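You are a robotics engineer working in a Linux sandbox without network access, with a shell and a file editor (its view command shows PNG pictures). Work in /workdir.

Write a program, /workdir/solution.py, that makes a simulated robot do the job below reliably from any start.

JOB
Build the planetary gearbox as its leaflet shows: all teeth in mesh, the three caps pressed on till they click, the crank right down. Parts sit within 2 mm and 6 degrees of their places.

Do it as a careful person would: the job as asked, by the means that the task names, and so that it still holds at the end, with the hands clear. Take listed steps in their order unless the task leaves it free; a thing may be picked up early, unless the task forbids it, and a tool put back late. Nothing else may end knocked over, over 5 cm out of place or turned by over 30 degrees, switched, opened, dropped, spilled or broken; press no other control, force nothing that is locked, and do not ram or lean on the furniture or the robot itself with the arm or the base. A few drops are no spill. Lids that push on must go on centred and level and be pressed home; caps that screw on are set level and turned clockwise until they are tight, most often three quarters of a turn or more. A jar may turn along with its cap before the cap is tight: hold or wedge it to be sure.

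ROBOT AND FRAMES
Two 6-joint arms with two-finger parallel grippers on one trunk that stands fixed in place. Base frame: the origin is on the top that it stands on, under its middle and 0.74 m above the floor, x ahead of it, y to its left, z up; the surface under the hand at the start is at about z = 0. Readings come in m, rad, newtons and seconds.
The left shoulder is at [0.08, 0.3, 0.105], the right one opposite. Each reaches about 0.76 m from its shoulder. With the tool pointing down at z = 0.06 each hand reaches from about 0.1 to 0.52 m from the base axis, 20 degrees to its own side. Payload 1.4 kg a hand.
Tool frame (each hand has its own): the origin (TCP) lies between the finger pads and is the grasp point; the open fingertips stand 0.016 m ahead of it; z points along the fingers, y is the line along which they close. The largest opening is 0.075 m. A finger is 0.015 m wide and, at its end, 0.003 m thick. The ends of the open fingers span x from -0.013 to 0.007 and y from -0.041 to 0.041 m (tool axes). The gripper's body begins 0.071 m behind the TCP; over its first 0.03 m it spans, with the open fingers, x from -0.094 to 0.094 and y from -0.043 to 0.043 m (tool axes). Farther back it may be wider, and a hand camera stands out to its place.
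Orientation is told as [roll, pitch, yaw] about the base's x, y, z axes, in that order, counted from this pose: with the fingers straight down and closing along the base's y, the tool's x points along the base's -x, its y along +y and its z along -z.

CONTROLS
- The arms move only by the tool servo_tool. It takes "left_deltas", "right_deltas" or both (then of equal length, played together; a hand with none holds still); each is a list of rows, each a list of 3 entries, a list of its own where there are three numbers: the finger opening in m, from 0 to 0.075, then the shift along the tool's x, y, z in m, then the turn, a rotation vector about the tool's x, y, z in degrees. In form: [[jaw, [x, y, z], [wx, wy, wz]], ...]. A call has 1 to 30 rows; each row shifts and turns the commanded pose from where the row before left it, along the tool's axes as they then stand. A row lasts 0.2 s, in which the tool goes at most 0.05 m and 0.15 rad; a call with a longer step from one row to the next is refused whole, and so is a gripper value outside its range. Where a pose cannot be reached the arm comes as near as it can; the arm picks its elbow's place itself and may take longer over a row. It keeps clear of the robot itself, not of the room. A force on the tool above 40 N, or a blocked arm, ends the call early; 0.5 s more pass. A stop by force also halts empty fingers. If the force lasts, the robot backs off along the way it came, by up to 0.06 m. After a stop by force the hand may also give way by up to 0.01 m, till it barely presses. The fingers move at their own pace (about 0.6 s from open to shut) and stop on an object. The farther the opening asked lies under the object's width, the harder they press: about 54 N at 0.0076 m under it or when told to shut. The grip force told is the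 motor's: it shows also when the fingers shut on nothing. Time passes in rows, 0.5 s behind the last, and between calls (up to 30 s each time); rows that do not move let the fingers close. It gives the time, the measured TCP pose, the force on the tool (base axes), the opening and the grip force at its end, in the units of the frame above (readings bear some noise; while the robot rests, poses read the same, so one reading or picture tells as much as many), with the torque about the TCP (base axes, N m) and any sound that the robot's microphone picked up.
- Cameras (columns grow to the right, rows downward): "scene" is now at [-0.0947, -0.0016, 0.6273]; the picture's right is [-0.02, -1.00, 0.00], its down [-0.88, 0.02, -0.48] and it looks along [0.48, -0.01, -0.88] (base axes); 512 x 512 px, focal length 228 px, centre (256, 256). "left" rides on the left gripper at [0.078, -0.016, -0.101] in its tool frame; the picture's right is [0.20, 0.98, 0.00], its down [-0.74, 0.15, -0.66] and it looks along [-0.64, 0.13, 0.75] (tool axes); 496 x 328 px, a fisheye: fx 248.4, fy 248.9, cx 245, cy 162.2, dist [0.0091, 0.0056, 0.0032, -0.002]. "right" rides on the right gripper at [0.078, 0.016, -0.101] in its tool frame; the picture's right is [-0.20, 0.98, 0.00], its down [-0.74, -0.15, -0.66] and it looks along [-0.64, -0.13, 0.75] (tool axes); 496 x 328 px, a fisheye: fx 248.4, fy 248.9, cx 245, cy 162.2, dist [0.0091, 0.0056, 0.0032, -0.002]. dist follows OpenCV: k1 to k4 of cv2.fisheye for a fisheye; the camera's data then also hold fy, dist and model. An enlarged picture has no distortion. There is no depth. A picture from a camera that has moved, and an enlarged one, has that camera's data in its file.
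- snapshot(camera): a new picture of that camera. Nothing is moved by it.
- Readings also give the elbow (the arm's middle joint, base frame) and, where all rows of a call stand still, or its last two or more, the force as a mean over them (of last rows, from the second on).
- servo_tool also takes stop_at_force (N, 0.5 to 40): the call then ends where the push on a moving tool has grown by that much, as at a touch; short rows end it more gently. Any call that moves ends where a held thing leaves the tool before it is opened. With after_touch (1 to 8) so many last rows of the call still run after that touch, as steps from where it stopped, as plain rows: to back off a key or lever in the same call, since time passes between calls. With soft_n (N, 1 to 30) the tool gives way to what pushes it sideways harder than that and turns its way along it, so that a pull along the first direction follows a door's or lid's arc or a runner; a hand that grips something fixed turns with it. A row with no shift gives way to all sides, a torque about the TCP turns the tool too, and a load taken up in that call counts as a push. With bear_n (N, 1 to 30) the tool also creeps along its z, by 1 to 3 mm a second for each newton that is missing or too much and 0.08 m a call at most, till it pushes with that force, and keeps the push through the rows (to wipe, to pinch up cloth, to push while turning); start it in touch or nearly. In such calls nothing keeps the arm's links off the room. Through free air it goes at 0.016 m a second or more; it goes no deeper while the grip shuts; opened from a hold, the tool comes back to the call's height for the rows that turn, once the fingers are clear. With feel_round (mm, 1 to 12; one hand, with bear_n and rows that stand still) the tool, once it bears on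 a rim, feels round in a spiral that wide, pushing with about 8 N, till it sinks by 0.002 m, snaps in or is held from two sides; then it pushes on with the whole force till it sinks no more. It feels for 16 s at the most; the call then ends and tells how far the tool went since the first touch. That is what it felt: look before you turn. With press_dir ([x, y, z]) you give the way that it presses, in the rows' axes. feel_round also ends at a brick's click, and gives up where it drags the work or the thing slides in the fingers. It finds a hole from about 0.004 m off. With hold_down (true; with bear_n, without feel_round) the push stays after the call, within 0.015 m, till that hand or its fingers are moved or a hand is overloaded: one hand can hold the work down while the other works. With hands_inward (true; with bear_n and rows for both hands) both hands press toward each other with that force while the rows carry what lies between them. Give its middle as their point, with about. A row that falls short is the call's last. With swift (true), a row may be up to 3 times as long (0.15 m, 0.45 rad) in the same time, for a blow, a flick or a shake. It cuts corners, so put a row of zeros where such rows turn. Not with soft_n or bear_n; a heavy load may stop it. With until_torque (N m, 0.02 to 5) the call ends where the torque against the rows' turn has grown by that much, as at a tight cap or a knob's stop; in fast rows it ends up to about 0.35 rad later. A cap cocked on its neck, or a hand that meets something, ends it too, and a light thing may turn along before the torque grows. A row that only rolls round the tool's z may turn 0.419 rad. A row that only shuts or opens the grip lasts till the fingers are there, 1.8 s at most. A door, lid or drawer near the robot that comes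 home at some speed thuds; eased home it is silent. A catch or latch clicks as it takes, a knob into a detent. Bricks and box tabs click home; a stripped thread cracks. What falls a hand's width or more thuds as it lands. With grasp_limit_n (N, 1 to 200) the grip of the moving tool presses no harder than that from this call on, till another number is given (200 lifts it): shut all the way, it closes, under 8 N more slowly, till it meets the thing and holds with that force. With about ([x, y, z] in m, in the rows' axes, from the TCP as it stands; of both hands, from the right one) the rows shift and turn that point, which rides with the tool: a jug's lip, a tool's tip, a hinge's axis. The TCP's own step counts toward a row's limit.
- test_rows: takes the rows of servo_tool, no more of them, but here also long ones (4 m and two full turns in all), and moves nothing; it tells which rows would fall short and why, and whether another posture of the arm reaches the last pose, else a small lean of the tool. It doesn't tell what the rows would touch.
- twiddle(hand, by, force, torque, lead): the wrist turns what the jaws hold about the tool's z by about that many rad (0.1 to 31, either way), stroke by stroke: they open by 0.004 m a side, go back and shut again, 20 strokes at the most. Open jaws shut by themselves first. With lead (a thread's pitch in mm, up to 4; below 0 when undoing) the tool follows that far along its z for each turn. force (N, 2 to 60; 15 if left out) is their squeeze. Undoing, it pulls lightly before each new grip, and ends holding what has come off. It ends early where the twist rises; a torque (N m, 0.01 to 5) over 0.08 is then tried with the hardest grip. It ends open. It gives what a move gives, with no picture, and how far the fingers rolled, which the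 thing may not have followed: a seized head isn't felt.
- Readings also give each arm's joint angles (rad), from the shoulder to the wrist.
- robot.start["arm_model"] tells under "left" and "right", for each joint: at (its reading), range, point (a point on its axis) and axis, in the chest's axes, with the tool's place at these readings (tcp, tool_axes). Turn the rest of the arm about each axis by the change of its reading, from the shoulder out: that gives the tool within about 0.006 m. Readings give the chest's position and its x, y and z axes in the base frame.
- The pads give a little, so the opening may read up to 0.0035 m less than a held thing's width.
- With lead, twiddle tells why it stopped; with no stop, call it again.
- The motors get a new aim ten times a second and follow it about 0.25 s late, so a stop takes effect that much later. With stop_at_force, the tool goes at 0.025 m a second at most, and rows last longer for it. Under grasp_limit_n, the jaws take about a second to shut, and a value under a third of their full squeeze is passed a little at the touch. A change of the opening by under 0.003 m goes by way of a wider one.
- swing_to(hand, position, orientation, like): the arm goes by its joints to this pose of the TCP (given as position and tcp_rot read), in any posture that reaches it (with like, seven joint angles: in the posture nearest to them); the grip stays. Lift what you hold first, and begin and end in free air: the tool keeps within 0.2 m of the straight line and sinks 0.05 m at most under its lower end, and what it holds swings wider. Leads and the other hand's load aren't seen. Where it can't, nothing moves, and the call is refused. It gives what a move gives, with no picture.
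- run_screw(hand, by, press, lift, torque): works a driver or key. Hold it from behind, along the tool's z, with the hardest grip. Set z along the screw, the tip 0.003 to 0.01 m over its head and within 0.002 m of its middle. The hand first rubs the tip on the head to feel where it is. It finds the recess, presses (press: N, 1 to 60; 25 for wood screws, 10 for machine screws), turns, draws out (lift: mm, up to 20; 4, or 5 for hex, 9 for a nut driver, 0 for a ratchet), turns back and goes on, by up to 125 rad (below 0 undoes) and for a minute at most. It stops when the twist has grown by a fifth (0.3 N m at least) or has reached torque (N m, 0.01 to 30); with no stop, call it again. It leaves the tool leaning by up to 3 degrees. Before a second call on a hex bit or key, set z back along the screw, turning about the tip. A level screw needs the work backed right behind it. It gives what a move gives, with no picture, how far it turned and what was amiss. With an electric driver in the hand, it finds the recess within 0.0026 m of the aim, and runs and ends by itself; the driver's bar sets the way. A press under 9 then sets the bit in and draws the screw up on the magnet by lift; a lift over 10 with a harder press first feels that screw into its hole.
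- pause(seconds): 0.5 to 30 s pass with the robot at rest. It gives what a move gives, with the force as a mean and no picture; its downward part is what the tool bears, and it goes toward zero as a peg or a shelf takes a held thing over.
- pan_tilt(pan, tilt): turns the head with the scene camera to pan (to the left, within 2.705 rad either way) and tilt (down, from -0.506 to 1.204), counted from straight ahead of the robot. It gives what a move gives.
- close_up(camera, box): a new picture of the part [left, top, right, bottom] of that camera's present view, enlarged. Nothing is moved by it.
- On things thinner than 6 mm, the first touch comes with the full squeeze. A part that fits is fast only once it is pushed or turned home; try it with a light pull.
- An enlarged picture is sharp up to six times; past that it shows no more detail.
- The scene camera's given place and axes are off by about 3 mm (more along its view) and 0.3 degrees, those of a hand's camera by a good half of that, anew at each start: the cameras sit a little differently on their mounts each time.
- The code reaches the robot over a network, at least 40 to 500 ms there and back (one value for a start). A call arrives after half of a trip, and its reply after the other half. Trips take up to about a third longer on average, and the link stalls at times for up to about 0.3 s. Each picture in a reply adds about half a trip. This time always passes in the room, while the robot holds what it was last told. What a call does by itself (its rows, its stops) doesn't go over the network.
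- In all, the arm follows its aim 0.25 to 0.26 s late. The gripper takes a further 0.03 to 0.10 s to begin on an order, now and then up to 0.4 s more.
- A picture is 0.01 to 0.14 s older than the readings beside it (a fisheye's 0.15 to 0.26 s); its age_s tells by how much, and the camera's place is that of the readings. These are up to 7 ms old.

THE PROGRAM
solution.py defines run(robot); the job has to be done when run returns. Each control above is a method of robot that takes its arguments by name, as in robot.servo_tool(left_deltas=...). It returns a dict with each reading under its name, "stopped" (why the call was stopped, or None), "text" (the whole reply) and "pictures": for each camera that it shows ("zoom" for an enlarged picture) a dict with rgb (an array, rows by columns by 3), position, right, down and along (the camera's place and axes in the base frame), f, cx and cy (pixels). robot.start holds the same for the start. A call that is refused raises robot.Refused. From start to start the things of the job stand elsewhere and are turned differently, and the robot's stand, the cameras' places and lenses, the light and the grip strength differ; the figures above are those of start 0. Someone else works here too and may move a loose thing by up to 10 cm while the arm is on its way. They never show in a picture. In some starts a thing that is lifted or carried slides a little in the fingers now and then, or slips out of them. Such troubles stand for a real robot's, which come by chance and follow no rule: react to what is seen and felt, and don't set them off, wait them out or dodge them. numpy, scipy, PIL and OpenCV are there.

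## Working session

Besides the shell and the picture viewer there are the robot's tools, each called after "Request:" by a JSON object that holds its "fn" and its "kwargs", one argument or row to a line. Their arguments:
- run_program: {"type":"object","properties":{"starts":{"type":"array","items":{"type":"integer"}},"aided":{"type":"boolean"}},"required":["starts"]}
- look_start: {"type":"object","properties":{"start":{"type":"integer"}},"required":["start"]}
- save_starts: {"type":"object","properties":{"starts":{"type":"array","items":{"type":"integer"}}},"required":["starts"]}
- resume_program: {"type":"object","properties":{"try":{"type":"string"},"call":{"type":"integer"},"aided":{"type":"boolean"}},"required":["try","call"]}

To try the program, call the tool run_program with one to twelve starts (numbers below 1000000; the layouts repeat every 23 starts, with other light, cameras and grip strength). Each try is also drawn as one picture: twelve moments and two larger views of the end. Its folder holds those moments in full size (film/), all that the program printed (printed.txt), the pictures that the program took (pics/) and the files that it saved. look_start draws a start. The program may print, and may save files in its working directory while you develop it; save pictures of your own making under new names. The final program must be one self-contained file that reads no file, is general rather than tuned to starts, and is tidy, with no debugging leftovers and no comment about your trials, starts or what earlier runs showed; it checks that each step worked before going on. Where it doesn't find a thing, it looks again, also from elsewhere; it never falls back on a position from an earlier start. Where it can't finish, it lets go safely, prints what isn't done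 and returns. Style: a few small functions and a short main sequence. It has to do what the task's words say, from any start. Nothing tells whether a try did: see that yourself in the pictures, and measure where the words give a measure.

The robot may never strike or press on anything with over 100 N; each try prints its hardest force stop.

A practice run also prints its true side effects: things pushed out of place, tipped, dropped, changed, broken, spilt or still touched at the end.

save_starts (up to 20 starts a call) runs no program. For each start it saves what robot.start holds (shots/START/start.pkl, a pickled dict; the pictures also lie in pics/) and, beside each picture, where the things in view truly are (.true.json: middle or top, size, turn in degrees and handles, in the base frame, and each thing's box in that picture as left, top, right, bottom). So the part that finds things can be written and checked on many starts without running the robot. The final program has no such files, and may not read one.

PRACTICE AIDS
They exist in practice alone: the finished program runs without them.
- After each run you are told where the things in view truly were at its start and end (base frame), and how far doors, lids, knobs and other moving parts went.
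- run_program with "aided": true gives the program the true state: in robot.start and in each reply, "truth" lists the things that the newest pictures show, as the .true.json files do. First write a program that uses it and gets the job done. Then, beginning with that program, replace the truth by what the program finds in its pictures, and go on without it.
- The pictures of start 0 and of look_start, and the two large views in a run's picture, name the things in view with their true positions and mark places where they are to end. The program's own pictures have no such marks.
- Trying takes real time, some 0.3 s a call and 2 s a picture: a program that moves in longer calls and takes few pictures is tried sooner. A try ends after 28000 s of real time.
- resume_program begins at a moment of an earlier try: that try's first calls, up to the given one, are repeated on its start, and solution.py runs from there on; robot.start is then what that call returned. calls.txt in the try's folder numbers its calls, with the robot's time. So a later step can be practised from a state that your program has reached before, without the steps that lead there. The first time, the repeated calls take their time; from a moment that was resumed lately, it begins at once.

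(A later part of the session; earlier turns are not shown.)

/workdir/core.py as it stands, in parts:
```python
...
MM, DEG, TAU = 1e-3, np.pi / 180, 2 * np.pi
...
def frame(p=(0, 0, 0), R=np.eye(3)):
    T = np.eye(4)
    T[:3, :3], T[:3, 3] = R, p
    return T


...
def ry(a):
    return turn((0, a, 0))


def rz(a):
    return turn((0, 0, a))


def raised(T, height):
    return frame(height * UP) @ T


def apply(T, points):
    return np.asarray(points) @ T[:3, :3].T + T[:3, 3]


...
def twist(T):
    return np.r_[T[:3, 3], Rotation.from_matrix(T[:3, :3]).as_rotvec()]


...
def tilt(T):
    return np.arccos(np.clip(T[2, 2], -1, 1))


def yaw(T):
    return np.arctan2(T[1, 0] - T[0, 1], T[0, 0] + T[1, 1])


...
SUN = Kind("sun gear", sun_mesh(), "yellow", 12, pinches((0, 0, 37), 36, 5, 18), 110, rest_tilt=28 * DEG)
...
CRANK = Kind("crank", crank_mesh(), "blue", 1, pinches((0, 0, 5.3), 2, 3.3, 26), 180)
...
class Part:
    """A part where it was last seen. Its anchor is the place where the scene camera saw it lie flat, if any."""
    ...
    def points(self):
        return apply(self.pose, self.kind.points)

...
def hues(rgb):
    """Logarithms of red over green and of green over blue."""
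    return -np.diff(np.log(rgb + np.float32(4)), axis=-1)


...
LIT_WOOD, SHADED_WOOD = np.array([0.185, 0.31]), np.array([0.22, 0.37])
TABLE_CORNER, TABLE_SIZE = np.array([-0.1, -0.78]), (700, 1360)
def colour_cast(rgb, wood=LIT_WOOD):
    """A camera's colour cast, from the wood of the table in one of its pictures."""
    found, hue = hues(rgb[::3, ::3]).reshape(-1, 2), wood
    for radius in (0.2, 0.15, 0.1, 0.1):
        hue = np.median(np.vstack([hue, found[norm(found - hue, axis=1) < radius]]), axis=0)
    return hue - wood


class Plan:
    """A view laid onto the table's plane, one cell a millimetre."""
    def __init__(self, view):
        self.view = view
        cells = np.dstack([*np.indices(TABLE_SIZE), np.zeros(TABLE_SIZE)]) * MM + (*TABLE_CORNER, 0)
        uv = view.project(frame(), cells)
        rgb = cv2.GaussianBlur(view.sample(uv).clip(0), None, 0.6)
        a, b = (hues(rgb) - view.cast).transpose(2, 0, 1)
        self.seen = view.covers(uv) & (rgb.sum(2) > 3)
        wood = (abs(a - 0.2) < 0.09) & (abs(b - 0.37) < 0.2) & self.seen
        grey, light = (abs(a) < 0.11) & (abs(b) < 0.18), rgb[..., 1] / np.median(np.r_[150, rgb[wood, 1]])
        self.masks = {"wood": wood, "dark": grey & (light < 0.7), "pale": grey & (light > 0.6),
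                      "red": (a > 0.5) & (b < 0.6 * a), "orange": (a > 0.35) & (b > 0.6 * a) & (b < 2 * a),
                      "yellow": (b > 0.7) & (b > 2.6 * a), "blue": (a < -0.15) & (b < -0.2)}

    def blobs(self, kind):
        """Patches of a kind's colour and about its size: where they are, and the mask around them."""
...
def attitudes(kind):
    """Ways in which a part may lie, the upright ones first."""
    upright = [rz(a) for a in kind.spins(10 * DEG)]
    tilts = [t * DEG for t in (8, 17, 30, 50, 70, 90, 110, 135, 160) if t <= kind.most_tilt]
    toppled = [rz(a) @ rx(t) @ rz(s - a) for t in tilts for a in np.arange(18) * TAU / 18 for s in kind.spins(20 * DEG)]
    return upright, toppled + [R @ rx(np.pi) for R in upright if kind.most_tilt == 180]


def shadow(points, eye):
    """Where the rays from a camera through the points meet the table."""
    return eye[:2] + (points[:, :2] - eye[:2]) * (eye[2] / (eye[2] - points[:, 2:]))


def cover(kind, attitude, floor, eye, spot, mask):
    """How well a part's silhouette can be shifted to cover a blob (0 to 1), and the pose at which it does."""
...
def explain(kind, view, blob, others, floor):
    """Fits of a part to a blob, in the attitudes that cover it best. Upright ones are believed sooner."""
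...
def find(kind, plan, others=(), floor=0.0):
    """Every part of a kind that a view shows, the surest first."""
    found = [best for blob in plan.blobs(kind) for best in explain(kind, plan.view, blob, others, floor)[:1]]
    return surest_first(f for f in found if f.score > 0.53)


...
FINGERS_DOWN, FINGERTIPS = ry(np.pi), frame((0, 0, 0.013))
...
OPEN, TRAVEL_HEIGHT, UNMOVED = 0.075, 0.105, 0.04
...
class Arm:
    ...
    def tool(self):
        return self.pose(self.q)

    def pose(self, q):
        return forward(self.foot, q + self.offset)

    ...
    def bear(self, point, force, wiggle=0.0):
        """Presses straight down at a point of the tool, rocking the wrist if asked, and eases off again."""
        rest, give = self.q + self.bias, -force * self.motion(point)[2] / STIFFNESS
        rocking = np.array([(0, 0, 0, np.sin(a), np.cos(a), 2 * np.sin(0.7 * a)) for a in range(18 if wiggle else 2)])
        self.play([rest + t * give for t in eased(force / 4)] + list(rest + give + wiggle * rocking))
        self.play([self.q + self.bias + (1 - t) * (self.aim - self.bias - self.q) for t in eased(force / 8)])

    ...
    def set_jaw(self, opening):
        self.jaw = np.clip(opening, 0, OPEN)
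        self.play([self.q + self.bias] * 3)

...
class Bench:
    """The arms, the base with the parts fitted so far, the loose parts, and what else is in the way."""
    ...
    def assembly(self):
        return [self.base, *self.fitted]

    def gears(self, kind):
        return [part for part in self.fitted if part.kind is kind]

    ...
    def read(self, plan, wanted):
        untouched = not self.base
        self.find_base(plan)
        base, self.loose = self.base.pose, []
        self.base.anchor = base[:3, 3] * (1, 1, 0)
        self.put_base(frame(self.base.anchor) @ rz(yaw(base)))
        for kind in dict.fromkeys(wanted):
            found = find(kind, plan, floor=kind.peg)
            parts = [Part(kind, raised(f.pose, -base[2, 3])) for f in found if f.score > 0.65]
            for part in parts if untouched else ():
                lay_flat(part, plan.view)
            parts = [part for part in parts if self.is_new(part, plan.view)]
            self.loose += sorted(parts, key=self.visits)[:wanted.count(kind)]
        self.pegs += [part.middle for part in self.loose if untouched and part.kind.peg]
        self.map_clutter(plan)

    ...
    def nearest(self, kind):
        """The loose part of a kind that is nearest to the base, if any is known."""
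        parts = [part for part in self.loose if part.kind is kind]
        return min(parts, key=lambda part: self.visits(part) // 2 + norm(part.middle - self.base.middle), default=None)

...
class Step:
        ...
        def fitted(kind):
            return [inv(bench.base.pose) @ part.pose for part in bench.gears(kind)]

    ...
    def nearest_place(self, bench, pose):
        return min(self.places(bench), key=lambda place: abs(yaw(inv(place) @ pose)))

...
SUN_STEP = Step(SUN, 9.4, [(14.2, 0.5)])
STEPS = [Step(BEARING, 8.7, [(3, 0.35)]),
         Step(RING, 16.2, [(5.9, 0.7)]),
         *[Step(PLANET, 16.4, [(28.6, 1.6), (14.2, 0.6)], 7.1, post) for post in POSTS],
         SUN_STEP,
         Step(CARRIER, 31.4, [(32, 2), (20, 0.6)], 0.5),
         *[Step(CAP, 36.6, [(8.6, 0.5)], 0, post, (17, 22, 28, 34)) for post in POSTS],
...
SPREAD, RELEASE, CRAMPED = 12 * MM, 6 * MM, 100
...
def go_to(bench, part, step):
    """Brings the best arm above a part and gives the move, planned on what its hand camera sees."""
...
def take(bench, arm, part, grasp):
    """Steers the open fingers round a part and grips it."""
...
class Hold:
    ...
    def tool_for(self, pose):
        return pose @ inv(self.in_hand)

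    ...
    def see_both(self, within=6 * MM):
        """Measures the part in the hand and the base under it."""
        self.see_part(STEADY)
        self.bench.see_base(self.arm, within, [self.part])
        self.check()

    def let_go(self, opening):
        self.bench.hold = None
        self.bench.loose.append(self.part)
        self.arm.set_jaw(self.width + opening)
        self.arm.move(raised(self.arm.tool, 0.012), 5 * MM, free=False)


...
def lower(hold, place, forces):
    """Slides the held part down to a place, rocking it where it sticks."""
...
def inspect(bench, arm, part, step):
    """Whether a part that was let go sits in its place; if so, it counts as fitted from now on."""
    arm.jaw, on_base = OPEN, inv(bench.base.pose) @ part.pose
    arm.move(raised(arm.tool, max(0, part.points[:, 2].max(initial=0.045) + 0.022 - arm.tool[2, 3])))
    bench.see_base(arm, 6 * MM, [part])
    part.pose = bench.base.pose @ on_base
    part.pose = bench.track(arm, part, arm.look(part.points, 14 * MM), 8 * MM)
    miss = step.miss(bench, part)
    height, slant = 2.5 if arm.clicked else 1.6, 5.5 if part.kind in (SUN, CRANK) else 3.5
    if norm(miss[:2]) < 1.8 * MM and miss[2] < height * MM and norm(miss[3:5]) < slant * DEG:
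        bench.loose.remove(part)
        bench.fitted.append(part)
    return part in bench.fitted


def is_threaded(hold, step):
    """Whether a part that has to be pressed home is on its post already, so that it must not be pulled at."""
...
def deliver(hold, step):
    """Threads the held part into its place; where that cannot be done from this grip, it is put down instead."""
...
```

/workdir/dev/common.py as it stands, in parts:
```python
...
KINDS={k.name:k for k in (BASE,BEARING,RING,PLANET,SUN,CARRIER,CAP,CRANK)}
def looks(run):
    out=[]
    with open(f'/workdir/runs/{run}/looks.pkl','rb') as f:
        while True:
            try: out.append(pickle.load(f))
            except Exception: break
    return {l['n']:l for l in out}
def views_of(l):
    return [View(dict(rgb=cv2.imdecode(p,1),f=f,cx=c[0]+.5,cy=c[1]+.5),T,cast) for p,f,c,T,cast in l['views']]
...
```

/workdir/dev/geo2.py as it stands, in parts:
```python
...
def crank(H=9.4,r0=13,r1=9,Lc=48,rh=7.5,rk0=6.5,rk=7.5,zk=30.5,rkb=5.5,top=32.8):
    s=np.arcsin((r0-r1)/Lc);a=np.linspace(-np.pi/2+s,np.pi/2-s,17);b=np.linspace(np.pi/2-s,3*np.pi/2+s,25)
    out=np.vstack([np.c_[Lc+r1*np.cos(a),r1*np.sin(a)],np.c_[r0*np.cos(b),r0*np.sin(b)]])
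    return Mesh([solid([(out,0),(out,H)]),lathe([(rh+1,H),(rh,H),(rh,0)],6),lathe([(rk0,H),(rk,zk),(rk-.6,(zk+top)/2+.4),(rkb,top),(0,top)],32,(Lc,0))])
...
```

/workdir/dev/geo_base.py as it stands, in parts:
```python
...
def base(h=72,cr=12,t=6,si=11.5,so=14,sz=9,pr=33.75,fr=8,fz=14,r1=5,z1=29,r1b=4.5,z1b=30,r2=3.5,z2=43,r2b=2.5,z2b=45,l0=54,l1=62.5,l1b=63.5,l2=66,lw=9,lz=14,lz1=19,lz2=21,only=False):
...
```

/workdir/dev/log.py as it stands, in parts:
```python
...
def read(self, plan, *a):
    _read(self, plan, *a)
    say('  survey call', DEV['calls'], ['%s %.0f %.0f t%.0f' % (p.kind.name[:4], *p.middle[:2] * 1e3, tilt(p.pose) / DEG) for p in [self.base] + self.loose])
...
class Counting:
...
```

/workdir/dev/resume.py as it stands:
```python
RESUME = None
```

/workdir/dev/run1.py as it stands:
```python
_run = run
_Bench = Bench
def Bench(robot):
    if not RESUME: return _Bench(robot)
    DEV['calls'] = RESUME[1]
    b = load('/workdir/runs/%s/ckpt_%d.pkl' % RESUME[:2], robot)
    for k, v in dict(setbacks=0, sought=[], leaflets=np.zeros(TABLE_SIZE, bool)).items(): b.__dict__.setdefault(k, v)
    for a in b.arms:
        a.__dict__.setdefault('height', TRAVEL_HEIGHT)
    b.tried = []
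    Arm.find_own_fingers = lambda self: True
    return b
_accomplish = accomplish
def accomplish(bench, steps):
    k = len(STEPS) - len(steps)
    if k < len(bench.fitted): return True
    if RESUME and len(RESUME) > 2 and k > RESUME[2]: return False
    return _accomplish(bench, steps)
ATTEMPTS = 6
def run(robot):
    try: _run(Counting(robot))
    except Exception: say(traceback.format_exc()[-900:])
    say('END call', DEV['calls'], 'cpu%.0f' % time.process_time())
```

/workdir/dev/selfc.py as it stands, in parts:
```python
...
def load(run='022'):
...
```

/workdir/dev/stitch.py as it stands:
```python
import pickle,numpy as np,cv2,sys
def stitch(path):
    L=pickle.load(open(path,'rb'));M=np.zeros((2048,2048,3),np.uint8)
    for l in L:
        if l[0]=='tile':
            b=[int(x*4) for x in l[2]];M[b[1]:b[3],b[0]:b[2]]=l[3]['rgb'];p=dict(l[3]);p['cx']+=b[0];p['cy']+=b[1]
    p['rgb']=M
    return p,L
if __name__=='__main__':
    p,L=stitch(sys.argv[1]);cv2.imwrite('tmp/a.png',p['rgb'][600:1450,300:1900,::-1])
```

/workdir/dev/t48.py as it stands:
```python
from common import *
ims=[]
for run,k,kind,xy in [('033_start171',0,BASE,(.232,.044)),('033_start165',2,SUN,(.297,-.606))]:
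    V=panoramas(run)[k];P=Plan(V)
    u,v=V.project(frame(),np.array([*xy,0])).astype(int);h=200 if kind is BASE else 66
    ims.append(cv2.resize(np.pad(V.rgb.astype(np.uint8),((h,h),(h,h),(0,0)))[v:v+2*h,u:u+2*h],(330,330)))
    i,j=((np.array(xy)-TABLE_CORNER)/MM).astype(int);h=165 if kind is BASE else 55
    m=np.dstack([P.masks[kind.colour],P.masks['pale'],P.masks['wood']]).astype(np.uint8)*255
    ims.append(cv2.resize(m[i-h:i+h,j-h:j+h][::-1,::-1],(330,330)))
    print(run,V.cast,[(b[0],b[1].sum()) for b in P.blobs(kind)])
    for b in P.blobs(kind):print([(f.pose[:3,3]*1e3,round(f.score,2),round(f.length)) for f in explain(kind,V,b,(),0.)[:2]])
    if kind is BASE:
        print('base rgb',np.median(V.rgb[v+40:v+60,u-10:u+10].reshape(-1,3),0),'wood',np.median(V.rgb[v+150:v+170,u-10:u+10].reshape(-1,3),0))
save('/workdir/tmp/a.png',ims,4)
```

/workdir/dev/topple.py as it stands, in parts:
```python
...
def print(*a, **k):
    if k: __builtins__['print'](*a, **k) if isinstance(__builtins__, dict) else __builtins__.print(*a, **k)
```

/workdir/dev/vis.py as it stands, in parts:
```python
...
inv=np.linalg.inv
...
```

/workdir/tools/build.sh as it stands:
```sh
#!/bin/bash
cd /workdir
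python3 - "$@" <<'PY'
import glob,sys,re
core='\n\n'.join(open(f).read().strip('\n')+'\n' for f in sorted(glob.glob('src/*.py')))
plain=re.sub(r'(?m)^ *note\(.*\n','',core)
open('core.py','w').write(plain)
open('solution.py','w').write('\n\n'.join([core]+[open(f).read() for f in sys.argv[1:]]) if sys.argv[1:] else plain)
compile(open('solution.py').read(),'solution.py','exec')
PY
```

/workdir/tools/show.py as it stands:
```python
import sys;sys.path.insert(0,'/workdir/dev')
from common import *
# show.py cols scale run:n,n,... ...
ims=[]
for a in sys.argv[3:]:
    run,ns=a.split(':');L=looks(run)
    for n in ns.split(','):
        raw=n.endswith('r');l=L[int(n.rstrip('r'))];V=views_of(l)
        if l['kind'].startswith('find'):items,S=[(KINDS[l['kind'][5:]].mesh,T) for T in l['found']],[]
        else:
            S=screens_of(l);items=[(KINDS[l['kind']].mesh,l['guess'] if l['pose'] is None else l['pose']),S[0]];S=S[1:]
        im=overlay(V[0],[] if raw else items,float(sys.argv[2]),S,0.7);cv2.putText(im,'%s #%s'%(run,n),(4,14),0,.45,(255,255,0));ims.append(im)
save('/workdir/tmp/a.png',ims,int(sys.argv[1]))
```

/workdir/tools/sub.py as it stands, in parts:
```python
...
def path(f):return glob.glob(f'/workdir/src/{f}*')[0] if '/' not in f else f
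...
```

View /workdir/tmp/a.png

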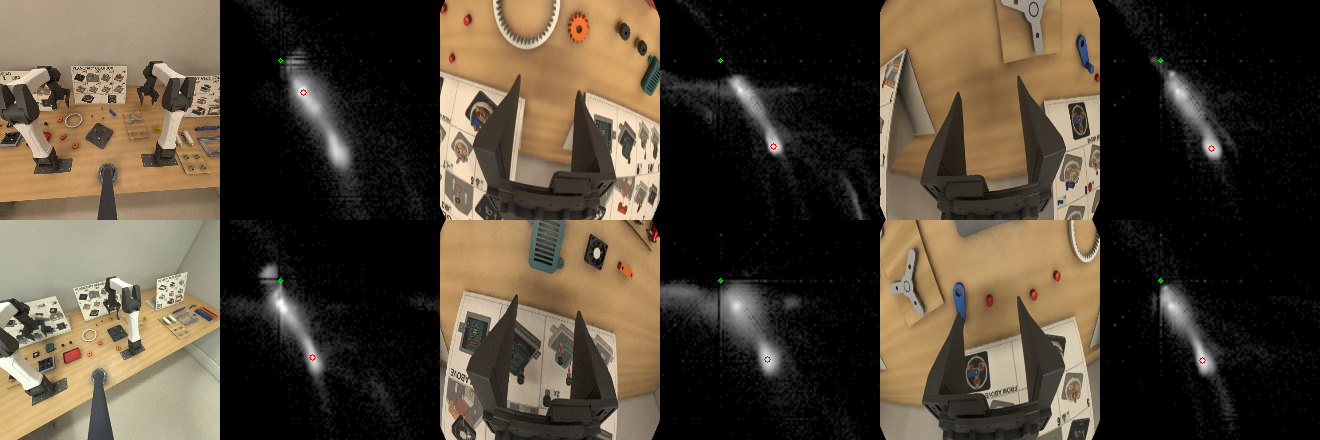

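```bash
cd /workdir && export OMP_NUM_THREADS=1 OPENBLAS_NUM_THREADS=1; cp core.py tmp/core_033.py; python3 - <<'E'
import sys,re; sys.path.insert(0,'tools'); from sub import *
fn('35','colour_cast','''def colour_cast(rgb, wood=LIT_WOOD):
    """A camera's colour cast, from the wood of the table: the warmest of the common hues in one of its pictures."""
    found = hues(rgb[::3, ::3]).reshape(-1, 2)
    hue = np.quantile(np.vstack([wood, found[norm(found - wood, axis=1) < 0.28]]), 0.9, axis=0)
    for _ in range(5):
        hue = np.median(np.vstack([hue, found[norm(found - hue, axis=1) < 0.1]]), axis=0)
    return hue - wood
''')
E
tools/build.sh; cd dev; cat > t50.py <<'E'
from common import *
sys.path.insert(0,'/workdir/tmp');import core_033
P=pickle.load(open('/workdir/tmp/startpics.pkl','rb'))
for c,w in(('scene',LIT_WOOD),('left',SHADED_WOOD),('right',SHADED_WOOD)):
    C=np.array([colour_cast(p[c]['rgb'],w) for p in P.values()]);O=np.array([core_033.colour_cast(p[c]['rgb'],w) for p in P.values()])
    print(c,C.mean(0),C.std(0),C.min(0),C.max(0),'differs',[s for s,d in zip(P,norm(C-O,axis=1)) if d>.01])
    for want in [(.12,.16),(-.12,-.16),(.12,-.12),(-.12,.12)]:
        e=[]
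        for p,c0 in zip(P.values(),C):
            d=want-c0;g=np.exp([d[0],0,-d[1]]);e.append(norm(colour_cast((p[c]['rgb']*g/g.max()).astype(np.uint8),w)-want))
        print('  ',want,'max err %.3f'%max(e),sum(np.array(e)>.04))
E
python3 t50.py; python3 t48.py; ls /workdir/dev/t3*.py >/dev/null; grep -l "panoramas" *.py | tr '\n' ' '
```

```text
scene [0.02 0.02] [0.04 0.05] [-0.09 -0.06] [0.11 0.14] differs [10, 92, 124, 95, 99, 161, 171]
   (0.12, 0.16) max err 0.012 0
   (-0.12, -0.16) max err 0.008 0
   (0.12, -0.12) max err 0.011 0
   (-0.12, 0.12) max err 0.008 0
left [-0.01 -0.02] [0.03 0.04] [-0.11 -0.11] [0.08 0.07] differs []
   (0.12, 0.16) max err 0.015 0
   (-0.12, -0.16) max err 0.009 0
   (0.12, -0.12) max err 0.008 0
   (-0.12, 0.12) max err 0.005 0
right [-0.01 -0.02] [0.03 0.04] [-0.08 -0.13] [0.05 0.07] differs []
   (0.12, 0.16) max err 0.016 0
   (-0.12, -0.16) max err 0.007 0
   (0.12, -0.12) max err 0.011 0
   (-0.12, 0.12) max err 0.006 0
033_start171 [0.1  0.14] [(array([-0.02,  0.  ]), np.float32(300.8525)), (array([ 0.06, -0.3 ]), np.float32(240.24756)), (array([0.06, 0.33]), np.float32(318.49915)), (array([ 0.17, -0.66]), np.float32(81.44353)), (array([0.23, 0.05]), np.float32(452.74652)), (array([ 0.39, -0.72]), np.float32(108.42202)), (array([ 0.48, -0.58]), np.float32(72.62798)), (array([0.55, 0.51]), np.float32(108.84431)), (array([ 0.55, -0.05]), np.float32(89.50748)), (array([0.56, 0.15]), np.float32(98.505974))]
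[]
[(array([  56.86, -291.48,   -2.51]), np.float64(0.28), 1440), (array([  73.56, -292.3 ,   -3.3 ]), np.float64(0.26), 1310)]
[(array([ 56.72, 328.64,   3.6 ]), np.float64(0.3), 1756), (array([ 69.46, 325.77,   0.97]), np.float64(0.29), 1648)]
[]
[(array([226.17,  48.93,  -3.06]), np.float64(0.97), 1715), (array([226.16,  48.93,  -3.05]), np.float64(0.97), 1705)]
[]
[]
[]
[]
[]
base rgb [70.  62.5 53.5] wood [208. 160. 107.]
033_start165 [-0.02  0.08] [(array([ 0.3 , -0.61]), np.float32(173.5975))]
[(array([ 286.81, -578.9 ,   20.46]), np.float64(0.64), 247), (array([ 287.44, -579.8 ,   19.54]), np.float64(0.63), 250)]
common.py t18.py t22.py t24.py t28.py t33.py t41.py t48.py t5.py t9.py 
```

```bash
cd /workdir && export OMP_NUM_THREADS=1 OPENBLAS_NUM_THREADS=1; python3 - <<'E'
import sys,re; sys.path.insert(0,'tools'); from sub import *
sub('60','''            found = find(kind, plan, floor=kind.peg)
            parts = [Part(kind, raised(f.pose, -base[2, 3])) for f in found if f.score > 0.65]
''','''            found = [f.pose for f in find(kind, plan, floor=kind.peg) if f.score > 0.65 - 0.04 * self.setbacks]
            parts = [Part(kind, raised(pose, -base[2, 3])) for pose in found]
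''')
E
cat > dev/crank.py <<'E'
VAR = ['']
def seat(hold, step):
    bench, arm, v = hold.bench, hold.arm, VAR[0]
    bench.gears(SUN)[0].pose = bench.base.pose @ SUN_STEP.seat @ rz(TAU / 4)
    place = inv(bench.base.pose) @ step.nearest_place(bench, hold.part.pose)
    try:
        lower(hold, place, (0, 5, 8))
        if 't' in v: arm.move(hold.tool_for(bench.base.pose @ place @ ry(4.5 * DEG)), MM, free=False)
        arm.bear(hold.point, 8)
        for c, d in (('b', -2.5), ('f', 3)):
            if c in v: arm.move(frame(d * MM * hold.part.pose[:3, 0]) @ arm.tool, MM, free=False)
        hold.see_both(); pre = rel(bench, hold.part)
    finally:
        hold.let_go(RELEASE)
    return pre
def rel(bench, part):
    T = inv(bench.base.pose) @ part.pose; m = twist(inv(frame((0, 0, .0515)) @ rz(yaw(T))) @ T)
    return '%5.1f %4.1f %4.1f t%4.1f' % (*m[:3] * 1e3, m[4] / DEG)
def run(robot):
    bench = Bench(Counting(robot)); step = STEPS[10]; part = bench.nearest(CRANK)
    for v in ['tb', 't', 'f', 'n'] * 4:
        VAR[0] = v
        try:
            move = go_to(bench, part, step); take(bench, move.arm, part, move.grasp); hold = bench.hold
            if is_threaded(hold, step):
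                hold.arm.move(hold.tool_for(raised(step.nearest_place(bench, part.pose), .005)), 2 * MM, free=False); hold.see_both()
            else: deliver(hold, step)
            pre = seat(hold, step); ok = inspect(bench, hold.arm, part, step)
            print(v, pre, '|', rel(bench, part), ok)
            if ok: bench.fitted.remove(part); bench.loose.append(part)
        except Exception: print(traceback.format_exc()[-400:]); break
E
grep -H "^10 crank" runs/033_start{167,169}/dev.txt
```

```text
runs/033_start167/dev.txt:10 crank call 552 t666 cpu66
runs/033_start169/dev.txt:10 crank call 650 t760 cpu82
```

```bash
cd /workdir && sed -i "1s/.*/RESUME = ('033_start167', 552)/" dev/resume.py && tools/build.sh dev/log.py dev/resume.py dev/crank.py
```

```text
(no output)
```

Request:
{"fn": "resume_program", "kwargs": {
  "try": "033_start167",
  "call": 552,
  "aided": true
}}

```text
start 167: the program crashed; ended at 667 s after 0 calls; force stops 0; side effects: gearbox sun is still touched; picture: runs/034_start167/film.png
truly, at the start (base frame, m): gearbox base middle [0.303, -0.224, 0.023], turned -84.0 degrees; red-sealed bearing middle [0.231, -0.427, 0.022], turned -85.0 degrees; ring gear middle [0.384, -0.032, 0.007], turned -84.0 degrees; planet gear middle [0.169, -0.211, 0.007], turned 107.0 degrees; planet gear middle [0.213, -0.056, 0.007], turned -18.0 degrees; planet gear middle [0.101, -0.091, 0.007], turned 9.0 degrees; sun gear middle [0.155, -0.485, 0.027], turned -27.0 degrees; three-armed carrier middle [0.366, -0.447, 0.022], turned -77.0 degrees; crank middle [0.471, -0.374, 0.017], turned -84.0 degrees; post cap middle [0.456, -0.125, 0.007], turned 172.0 degrees; post cap middle [0.423, -0.208, 0.007], turned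 68.0 degrees; post cap middle [0.415, -0.157, 0.007], turned -86.0 degrees; slatted cowl middle [0.36, 0.285, 0.01], turned -90.0 degrees; cooling fan middle [0.345, 0.385, 0.005], turned -90.0 degrees; thumb nut middle [0.33, 0.185, 0.015], turned -90.0 degrees; printhead leaflet middle [0.559, 0.31, 0.133], turned -90.0 degrees
truly, at the end (base frame, m): gearbox base middle [0.306, -0.224, 0.023], turned -83.0 degrees; red-sealed bearing middle [0.306, -0.224, 0.013], turned -45.0 degrees; ring gear middle [0.306, -0.224, 0.024], turned -98.0 degrees; planet gear middle [0.34, -0.219, 0.024], turned 122.0 degrees; planet gear middle [0.286, -0.196, 0.024], turned -44.0 degrees; planet gear middle [0.293, -0.254, 0.024], turned -69.0 degrees; sun gear middle [0.307, -0.223, 0.037], turned 72.0 degrees; three-armed carrier middle [0.319, -0.222, 0.034], turned -83.0 degrees; crank middle [0.471, -0.374, 0.017], turned -84.0 degrees; post cap middle [0.293, -0.254, 0.043], turned 76.0 degrees; post cap middle [0.286, -0.196, 0.043], turned -65.0 degrees; new hotend middle [0.232, 0.508, 0.024], turned -90.0 degrees; hotend rest middle [0.225, 0.48, 0.012], turned -90.0 degrees; burnt hotend middle [0.232, 0.452, 0.024], turned -90.0 degrees; hotend clamp middle [0.34, 0.47, 0.007], turned -90.0 degrees; gearbox parts board middle [0.312, -0.454, 0.012], turned -85.0 degrees
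Traceback (most recent call last):
  File "solution.py", line 1677, in run
    bench = Bench(Counting(robot)); step = STEPS[10]; part = bench.nearest(CRANK)
  File "solution.py", line 824, in __init__
    self.robot, self.arms = robot, [Arm(robot, "left"), Arm(robot, "right")]
                                    ~~~^^^^^^^^^^^^^^^
  File "solution.py", line 595, in __init__
    self.aim, self.swaying, self.jaw, self.lens = self.q, False, OPEN, robot.start["pictures"][side]
                                                                       ~~~~~~~~~~~~~~~~~~~~~~~^^^^^^
KeyError: 'left'
```

```bash
cd /workdir && python3 - <<'E'
import sys,re; sys.path.insert(0,'tools'); from sub import *
sub('85','''    arm.jaw, on_base = OPEN, inv(bench.base.pose) @ part.pose
    arm.move(raised(arm.tool, max(0, part.points[:, 2].max(initial=0.045) + 0.022 - arm.tool[2, 3])))
''','''    on_base, top = inv(bench.base.pose) @ part.pose, max(p.points[:, 2].max() for p in [part, *bench.assembly()])
    arm.move(raised(arm.tool, max(0, top + 0.022 - arm.tool[2, 3])))
    arm.set_jaw(OPEN)
''')
E
tools/build.sh dev/log.py dev/resume.py dev/run1.py dev/crank.py
```

```text
(no output)
```

Request:
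{"fn": "resume_program", "kwargs": {
  "try": "033_start167",
  "call": 552,
  "aided": true
}}

```text
start 167: the program ran to its end; ended at 1579 s after 713 calls; force stops 0; side effects: none; picture: runs/035_start167/film.png
truly, at the start (base frame, m): gearbox base middle [0.303, -0.224, 0.023], turned -84.0 degrees; red-sealed bearing middle [0.231, -0.427, 0.022], turned -85.0 degrees; ring gear middle [0.384, -0.032, 0.007], turned -84.0 degrees; planet gear middle [0.169, -0.211, 0.007], turned 107.0 degrees; planet gear middle [0.213, -0.056, 0.007], turned -18.0 degrees; planet gear middle [0.101, -0.091, 0.007], turned 9.0 degrees; sun gear middle [0.155, -0.485, 0.027], turned -27.0 degrees; three-armed carrier middle [0.366, -0.447, 0.022], turned -77.0 degrees; crank middle [0.471, -0.374, 0.017], turned -84.0 degrees; post cap middle [0.456, -0.125, 0.007], turned 172.0 degrees; post cap middle [0.423, -0.208, 0.007], turned 68.0 degrees; post cap middle [0.415, -0.157, 0.007], turned -86.0 degrees; slatted cowl middle [0.36, 0.285, 0.01], turned -90.0 degrees; cooling fan middle [0.345, 0.385, 0.005], turned -90.0 degrees; thumb nut middle [0.33, 0.185, 0.015], turned -90.0 degrees; printhead leaflet middle [0.559, 0.31, 0.133], turned -90.0 degrees
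truly, at the end (base frame, m): gearbox base middle [0.307, -0.223, 0.023], turned -83.0 degrees; ring gear middle [0.307, -0.223, 0.024], turned -97.0 degrees; planet gear middle [0.341, -0.219, 0.024], turned 127.0 degrees; planet gear middle [0.287, -0.196, 0.024], turned -42.0 degrees; planet gear middle [0.293, -0.255, 0.024], turned -66.0 degrees; sun gear middle [0.307, -0.224, 0.037], turned 67.0 degrees; three-armed carrier middle [0.32, -0.222, 0.034], turned -83.0 degrees; crank middle [0.329, -0.221, 0.067], turned 7.0 degrees; post cap middle [0.294, -0.254, 0.043], turned 76.0 degrees; post cap middle [0.287, -0.196, 0.043], turned -65.0 degrees; new hotend middle [0.232, 0.508, 0.024], turned -90.0 degrees; hotend rest middle [0.225, 0.48, 0.012], turned -90.0 degrees; burnt hotend middle [0.232, 0.452, 0.024], turned -90.0 degrees; hotend clamp middle [0.34, 0.47, 0.007], turned -90.0 degrees; cooling fan middle [0.345, 0.385, 0.005], turned -90.0 degrees; gearbox parts board middle [0.312, -0.454, 0.012], turned -85.0 degrees
tb   0.7 -0.5  0.5 t 2.5 |   0.2 -0.2  1.1 t 3.9 True
t   1.4  1.2  0.6 t 3.7 |   1.2  0.5  0.7 t 3.6 True
f  -0.7  1.0  3.0 t 0.9 |  -0.0 -0.2  1.2 t 4.0 True
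n  -0.0 -0.5  0.1 t 0.2 |  -0.5 -0.3  0.8 t 3.6 True
tb  -0.5  0.1  1.5 t 3.1 |  -0.3 -0.2  1.2 t 3.9 True
t   1.8  0.4  0.5 t 3.8 |   1.5  0.4  0.7 t 3.6 True
f  -0.1  0.6  2.5 t 0.9 |  -0.1 -0.1  1.3 t 4.0 True
n   0.1 -0.1  0.3 t 0.2 |  -0.3 -0.1  0.6 t 3.5 True
tb  -0.9  0.0  1.6 t 3.1 |  -0.7 -0.4  1.2 t 4.0 True
t   0.8  0.5  0.5 t 3.8 |   0.3  0.5  0.9 t 3.8 True
f  -0.4  0.7  2.9 t 0.4 |  -0.2 -0.1  1.3 t 3.9 True
n   0.0 -0.2  0.2 t 0.1 |  -0.4 -0.2  0.9 t 3.6 True
tb  -0.0  0.6  2.3 t 3.7 |   1.1  0.0  1.0 t 3.9 True
t   1.1  0.7  0.2 t 3.5 |   0.6  0.7  0.7 t 3.7 True
f  -0.3  0.4  2.6 t 0.7 |  -0.2 -0.1  1.3 t 4.0 True
n  -0.2 -0.0  0.4 t 0.4 |  -0.4 -0.2  0.8 t 3.7 True
```

```bash
cd /workdir && python3 - <<'E'
s=open('dev/crank.py').read()
s=s.replace("place @ ry(4.5 * DEG)), MM","place @ frame((-int(v[1]) * MM, 0, 0)) @ ry(4.5 * DEG)), MM").replace("['tb', 't', 'f', 'n'] * 4","['t2', 't4', 'f', 'n'] * 4")
open('dev/crank.py','w').write(s)
E
sed -i "1s/.*/RESUME = ('033_start169', 650)/" dev/resume.py; tools/build.sh dev/log.py dev/resume.py dev/run1.py dev/crank.py
```

```text
(no output)
```

Request:
{"fn": "resume_program", "kwargs": {
  "try": "033_start169",
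  "call": 650,
  "aided": true
}}

```text
start 169: the program ran to its end; ended at 877 s after 105 calls; force stops 0; side effects: none; picture: runs/036_start169/film.png
truly, at the start (base frame, m): gearbox base middle [0.293, -0.231, 0.023], turned 0.0 degrees; red-sealed bearing middle [0.155, -0.449, 0.022], turned -94.0 degrees; ring gear middle [0.398, -0.06, 0.007], turned 28.0 degrees; planet gear middle [0.147, -0.167, 0.007], turned 97.0 degrees; planet gear middle [0.232, -0.098, 0.007], turned 106.0 degrees; planet gear middle [0.147, -0.036, 0.007], turned 63.0 degrees; sun gear middle [0.346, -0.356, 0.027], turned 153.0 degrees; three-armed carrier middle [0.286, -0.489, 0.022], turned -86.0 degrees; crank middle [0.445, -0.37, 0.017], turned -174.0 degrees; post cap middle [0.476, -0.314, 0.007], turned -28.0 degrees; post cap middle [0.451, -0.228, 0.007], turned -69.0 degrees; post cap middle [0.413, -0.295, 0.007], turned 41.0 degrees; slatted cowl middle [0.36, 0.285, 0.01], turned -90.0 degrees; cooling fan middle [0.345, 0.385, 0.005], turned -90.0 degrees; printhead leaflet middle [0.559, 0.31, 0.133], turned -90.0 degrees; thumb nut middle [0.33, 0.185, 0.015], turned -90.0 degrees
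truly, at the end (base frame, m): gearbox base middle [0.288, -0.226, 0.023], turned -1.0 degrees; ring gear middle [0.288, -0.226, 0.024], turned 30.0 degrees; planet gear middle [0.259, -0.242, 0.024], turned 91.0 degrees; planet gear middle [0.288, -0.192, 0.024], turned 113.0 degrees; planet gear middle [0.317, -0.243, 0.024], turned -8.0 degrees; sun gear middle [0.287, -0.226, 0.037], turned -91.0 degrees; three-armed carrier middle [0.299, -0.232, 0.034], turned -121.0 degrees; crank middle [0.267, -0.237, 0.067], turned -151.0 degrees; post cap middle [0.317, -0.243, 0.043], turned 134.0 degrees; post cap middle [0.288, -0.192, 0.043], turned 127.0 degrees; new hotend middle [0.232, 0.508, 0.024], turned -90.0 degrees; hotend rest middle [0.225, 0.48, 0.012], turned -90.0 degrees; burnt hotend middle [0.232, 0.452, 0.024], turned -90.0 degrees; hotend clamp middle [0.34, 0.47, 0.007], turned -90.0 degrees; cooling fan middle [0.345, 0.385, 0.005], turned -90.0 degrees; gearbox parts board middle [0.231, -0.487, 0.012], turned -94.0 degrees
t2  -0.2 -0.0  1.4 t 3.8 |  -0.4 -0.1  1.2 t 4.1 True
t4   1.8 -0.8  1.0 t 3.2 |   1.5 -0.8  0.8 t 3.0 True
Traceback (most recent call last):
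  File "solution.py", line 1707, in run
    move = go_to(bench, part, step); take(bench, move.arm, part, move.grasp); hold = bench.hold
  File "solution.py", line 1248, in go_to
    spot(bench, arm, part)
    ~~~~^^^^^^^^^^^^^^^^^^
  File "solution.py", line 1232, in spot
    raise Trouble(f"the {part.kind.name} is gone")
<run_path>.Trouble: the crank is gone
```

```bash
cd /workdir && export OMP_NUM_THREADS=1 OPENBLAS_NUM_THREADS=1; tail -16 runs/036_start169/dev.txt | cut -c1-130; python3 - <<'E'
import sys;sys.path.insert(0,'dev')
from common import *
L=looks('036_start169');print([(n,l['kind'][:6],round(l.get('score',0),2)) for n,l in L.items()][-9:])
E
N=$(python3 -c "
import sys;sys.path.insert(0,'dev')
from common import *
n=max(looks('036_start169'));print('%d,%d,%dr,%dr'%(n-5,n-2,n-2,n-1))"); python3 tools/show.py 4 0.66 036_start169:$N
```

```text
   aim #13 [-2.2 1.5 4.7 | 0.7 0.4 -0.2] F 0.1 -0.7 -0.6 g24.0 s 0.72 0.69
   aim #15 [-0.7 0.3 4.7 | 0.6 0.0 -0.3] F 0.0 -0.1 -0.5 g24.0 s 0.70 0.66
   dip #17 [1.2 -0.0 -5.2 | 0.2 -2.6 -0.3] F -0.7 -0.4 0.8 g24.0 s 0.69 0.72
   lower #19 [0.2 -0.8 0.9 | 0.3 -0.2 0.3] F 0.0 0.9 2.8 g24.0 s 0.67 0.61
   bear #19 [0.0 0.0 0.0 | 0.0 0.0 0.0] F -0.2 0.0 5.9 g24.0 s 0.67 0.61
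   sits #23 [-0.4 -0.1 1.2 | -0.0 4.1 -0.3] F -0.6 -0.1 -0.8 g74.5 s 0.72 0.77
   find #24 crank ['291.8 -232.8 52.1 t4 s0.67']
  take right 291.8 -232.8 52.1 tilt 4 lean 0 off 0.6 -0.1 0.4 0.3 -1.1 -0.9 foot 6.9 -8.6 -0.1
   reach #25 [-2.9 0.6 -33.5 | 0.1 -0.1 -0.2] F 0.8 -0.3 1.6 g38.5 s 0.67 0.77
   reach #26 [-0.4 1.0 -0.3 | -0.0 0.1 -0.1] F -0.5 -1.0 0.7 g38.5 s 0.70 0.77
   base #28 -1.0 0.7 -0.1 0.0 0.0 0.2 s0.82
   lower #32 [-0.2 -1.1 0.7 | 0.1 -0.1 0.3] F -0.3 -0.3 1.3 g24.0 s 0.71 0.89
   bear #32 [0.0 0.0 0.0 | 0.0 0.0 0.0] F 0.0 -0.2 7.2 g24.0 s 0.71 0.89
   sits #36 [1.5 -0.8 0.8 | -0.4 3.0 0.0] F -0.8 -0.3 -0.5 g75.0 s 0.55 0.85
   find #37 crank []
   find #38 crank []
[(30, 'base', np.float64(0.89)), (31, 'crank', np.float64(0.71)), (32, 'base', np.float64(0.89)), (33, 'crank', np.float64(0.7)), (34, 'base', np.float64(0.81)), (35, 'base', np.float64(0.85)), (36, 'crank', np.float64(0.55)), (37, 'find c', 0), (38, 'find c', 0)]
```

View /workdir/tmp/a.png

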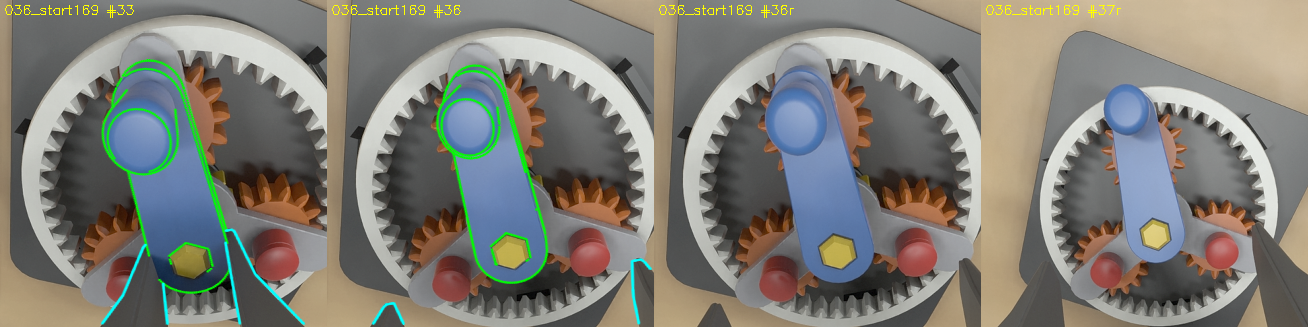

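```bash
cd /workdir/dev && export OMP_NUM_THREADS=1 OPENBLAS_NUM_THREADS=1; cat > t51.py <<'E'
from common import *
L=looks('036_start169');ims=[]
l=L[37];V=views_of(l)[0];P=Plan(V)
print([(b[0],b[1].sum()) for b in P.blobs(CRANK)],'cast',V.cast,'hue',hues(V.rgb[300,250])-V.cast)
for b in P.blobs(CRANK):
    F=explain(CRANK,V,b,(),l['floor']);print([(f.pose[:3,3]*1e3,round(tilt(f.pose)/DEG),round(f.score,2),round(f.length)) for f in F[:3]])
    print(sorted(round(cover(CRANK,R,l['floor'],V.pose[:3,3],*b)[0],2) for R in attitudes(CRANK)[0])[-3:])
S=[]
for d in sorted(glob.glob('/workdir/runs/03[023]_*')):
    for line in open(d+'/dev.txt'):
        if 'find #' in line:S.append((line.split()[2],line.split(' s')[-1][:4] if '[]' not in line else '0'))
for k in set(n for n,_ in S):print(k,sorted(s for n,s in S if n==k)[:6])
E
python3 t51.py
```

```text
[(array([ 0.25, -0.27]), np.float32(82.69772)), (array([ 0.31, -0.24]), np.float32(82.69772))] cast [-0.05 -0.04] hue [-0.13 -0.24]
[]
[0.17, 0.17, 0.17]
[]
[0.17, 0.17, 0.18]
bearing ['0.75', '0.79', '0.79', '0.80', '0.81', '0.81']
cap ['0.94', '0.94', '0.95', '0.95', '0.96', '0.96']
crank ['0', '0.62', '0.68', '0.68', '0.68', '0.68']
carrier ['0.60', '0.66', '0.70', '0.73', '0.74', '0.75']
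sun ['0', '0', '0.67', '0.70', '0.71', '0.71']
ring ['0.78', '0.79', '0.80', '0.80', '0.81', '0.82']
planet ['0.76', '0.80', '0.80', '0.81', '0.82', '0.82']
```

```bash
cd /workdir && export OMP_NUM_THREADS=1 OPENBLAS_NUM_THREADS=1; python3 - <<'E'
import sys,re; sys.path.insert(0,'tools'); from sub import *
sub('35','"blue": (a < -0.15) & (b < -0.2)}','"blue": (a < -0.07) & (b < -0.14)}')
E
tools/build.sh; grep -B1 -A2 "sun gear \[\]" runs/03[023]_*/dev.txt | cut -c1-150; cd dev; python3 t51.py | head -3; cat > t52.py <<'E'
from common import *
from multiprocessing import Pool
cv2.setNumThreads(1)
def job(d):
    run=d.split('/')[-1];out=[]
    for n,l in looks(run).items():
        if l['kind'].startswith('find') and l['found']:
            k=KINDS[l['kind'][5:]];V=views_of(l)[0];P=Plan(V);T=l['found'][0]
            c=((shadow(apply(T,k.painted),V.pose[:3,3])-TABLE_CORNER)/MM).astype(int).clip(0,np.array(TABLE_SIZE)-1);c=np.unique(c,axis=0)
            s=P.seen[tuple(c.T)];F=find(k,P,(),l['floor']) if k is CRANK else [1]
            out.append((k.name,round(P.masks[k.colour][tuple(c.T)][s].mean(),2)*bool(F),run[:3]+run[9:]+'#%d'%n))
    return out
R=sum(Pool(2).map(job,sorted(glob.glob('/workdir/runs/02[67]_*')+glob.glob('/workdir/runs/03[023]_*'))),[])
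for k in KINDS:
    r=sorted((s,w) for n,s,w in R if n==k)
    if r:print(k,len(r),*['%.2f %s'%x for x in r[:4]],'median',r[len(r)//2][0])
E
python3 t52.py
```

```text
runs/033_start165/dev.txt-5 sun gear call 462 t623 cpu107
runs/033_start165/dev.txt:   find #122 sun gear []
runs/033_start165/dev.txt-   find #123 sun gear ['223.5 -21.4 22.2 t109 s0.79']
runs/033_start165/dev.txt-   find #124 sun gear ['222.3 -30.7 28.7 t109 s0.78']
--
runs/033_start166/dev.txt-5 sun gear call 314 t453 cpu41
runs/033_start166/dev.txt:   find #108 sun gear []
runs/033_start166/dev.txt-   find #109 sun gear ['64.6 -86.1 0.3 t27 s0.77']
runs/033_start166/dev.txt-   find #110 sun gear ['64.2 -83.6 2.5 t27 s0.77']
[(array([ 0.28, -0.25]), np.float32(244.55173))] cast [-0.05 -0.04] hue [-0.13 -0.24]
[(array([ 288.41, -234.53,   52.24]), 3, np.float64(0.64), 829), (array([ 289.01, -234.88,   50.81]), 3, np.float64(0.65), 699), (array([ 289.79, -234.  ,   50.32]), 9, np.float64(0.63), 686)]
[0.66, 0.68, 0.78]
bearing 63 0.68 02678#1 0.69 032144#5 0.72 02795#1 0.72 030117#16 median 0.77
ring gear 73 0.64 027115#18 0.64 027115#20 0.65 033184#17 0.66 030126#19 median 0.73
planet gear 199 0.93 02797#94 0.94 026102#42 0.94 02670#42 0.94 030139#42 median 0.97
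sun gear 87 0.76 026102#132 0.77 033165#131 0.84 02679#117 0.87 02656#111 median 0.94
carrier 60 0.76 02669#143 0.84 026102#161 0.84 02795#137 0.84 032145#134 median 0.87
cap 178 0.81 02655#164 0.81 032126#152 0.81 032144#171 0.81 032161#161 median 0.86
crank 75 0.76 032142#230 0.78 027100#208 0.78 032142#231 0.78 032146#242 median 0.81
```

```bash
cd /workdir && tools/build.sh dev/log.py dev/resume.py dev/run1.py dev/crank.py
```

```text
(no output)
```

Request:
{"fn": "resume_program", "kwargs": {
  "try": "033_start169",
  "call": 650,
  "aided": true
}}

```text
start 169: the program ran to its end; ended at 944 s after 164 calls; force stops 0; side effects: none; picture: runs/037_start169/film.png
truly, at the start (base frame, m): gearbox base middle [0.293, -0.231, 0.023], turned 0.0 degrees; red-sealed bearing middle [0.155, -0.449, 0.022], turned -94.0 degrees; ring gear middle [0.398, -0.06, 0.007], turned 28.0 degrees; planet gear middle [0.147, -0.167, 0.007], turned 97.0 degrees; planet gear middle [0.232, -0.098, 0.007], turned 106.0 degrees; planet gear middle [0.147, -0.036, 0.007], turned 63.0 degrees; sun gear middle [0.346, -0.356, 0.027], turned 153.0 degrees; three-armed carrier middle [0.286, -0.489, 0.022], turned -86.0 degrees; crank middle [0.445, -0.37, 0.017], turned -174.0 degrees; post cap middle [0.476, -0.314, 0.007], turned -28.0 degrees; post cap middle [0.451, -0.228, 0.007], turned -69.0 degrees; post cap middle [0.413, -0.295, 0.007], turned 41.0 degrees; slatted cowl middle [0.36, 0.285, 0.01], turned -90.0 degrees; cooling fan middle [0.345, 0.385, 0.005], turned -90.0 degrees; printhead leaflet middle [0.559, 0.31, 0.133], turned -90.0 degrees; thumb nut middle [0.33, 0.185, 0.015], turned -90.0 degrees
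truly, at the end (base frame, m): gearbox base middle [0.288, -0.226, 0.023], turned -1.0 degrees; ring gear middle [0.288, -0.226, 0.024], turned 30.0 degrees; planet gear middle [0.259, -0.242, 0.024], turned 91.0 degrees; planet gear middle [0.288, -0.192, 0.024], turned 114.0 degrees; planet gear middle [0.317, -0.243, 0.024], turned -7.0 degrees; sun gear middle [0.288, -0.226, 0.037], turned -91.0 degrees; three-armed carrier middle [0.3, -0.232, 0.034], turned -121.0 degrees; crank middle [0.269, -0.237, 0.067], turned -150.0 degrees; post cap middle [0.317, -0.243, 0.043], turned 134.0 degrees; post cap middle [0.288, -0.192, 0.043], turned 127.0 degrees; new hotend middle [0.232, 0.508, 0.024], turned -90.0 degrees; hotend rest middle [0.225, 0.48, 0.012], turned -90.0 degrees; burnt hotend middle [0.232, 0.452, 0.024], turned -90.0 degrees; hotend clamp middle [0.34, 0.47, 0.007], turned -90.0 degrees; cooling fan middle [0.345, 0.385, 0.005], turned -90.0 degrees; gearbox parts board middle [0.231, -0.487, 0.012], turned -94.0 degrees
t2  -0.5 -0.2  1.3 t 3.7 |  -0.5 -0.2  1.3 t 3.6 True
t4   2.1 -0.7  1.0 t 3.5 |   1.8 -0.5  0.8 t 3.0 False
f   2.0 -0.2  1.1 t 0.2 |   1.2 -0.2  1.4 t 3.5 True
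 place, (0, 5, 8))
    ~~~~~^^^^^^^^^^^^^^^^^^^^^^^^
  File "solution.py", line 1427, in lower
    hold.see_both()
    ~~~~~~~~~~~~~^^
  File "solution.py", line 1327, in see_both
    self.see_part(STEADY)
    ~~~~~~~~~~~~~^^^^^^^^
  File "solution.py", line 1323, in see_part
    raise Trouble(f"the {part.kind.name} has swung in the fingers")
<run_path>.Trouble: the crank has swung in the fingers
```

```bash
cd /workdir && export OMP_NUM_THREADS=1 OPENBLAS_NUM_THREADS=1; tail -7 runs/037_start169/dev.txt | cut -c1-130; N=$(python3 -c "
import sys;sys.path.insert(0,'dev')
from common import *
L=looks('037_start169');k=[n for n,l in L.items() if l['kind']=='crank'][-4:];print(','.join(map(str,k)))
for n in k:l=L[n];print(n,round(l['score'],2),twist(inv(l['tool']@FINGERS_DOWN)@l['pose']@rz(np.pi))*[1e3,1e3,1e3,57,57,57],file=sys.stderr)"); python3 tools/show.py 4 0.6 037_start169:$N
```

```text
   sits #50 [1.2 -0.2 1.4 | -0.3 3.5 0.1] F -0.7 -1.3 -1.2 g75.0 s 0.70 0.77
   find #51 crank ['289.2 -234.4 52.2 t4 s0.65']
  take right 289.2 -234.4 52.2 tilt 4 lean 10 off 0.6 -0.1 0.4 0.3 -1.0 -1.0 foot 7.3 -9.1 -0.3
   reach #52 [3.5 0.6 -32.3 | 0.5 -0.1 -0.3] F 2.9 0.3 -0.4 g37.9 s 0.61 0.77
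   reach #53 [-0.7 1.4 -0.7 | 0.2 -0.2 -0.2] F -0.5 0.1 0.9 g37.9 s 0.63 0.77
   reach #54 [-0.4 0.0 1.0 | -0.0 0.2 -0.1] F -0.7 -0.1 -0.3 g37.9 s 0.61 0.77
   base #56 -3.0 -0.9 0.1 -0.1 0.4 0.1 s0.8854 0.61 [  0.64  -0.04 -17.46   0.06 -10.19  -0.82]
55 0.62 [  0.67  -0.02 -17.52  -0.09 -10.2   -0.58]
57 0.62 [  0.73  -0.03 -17.8    0.2  -10.18  -0.67]
59 0.66 [  3.63  -1.83 -22.68  -4.19  78.21  -6.83]
```

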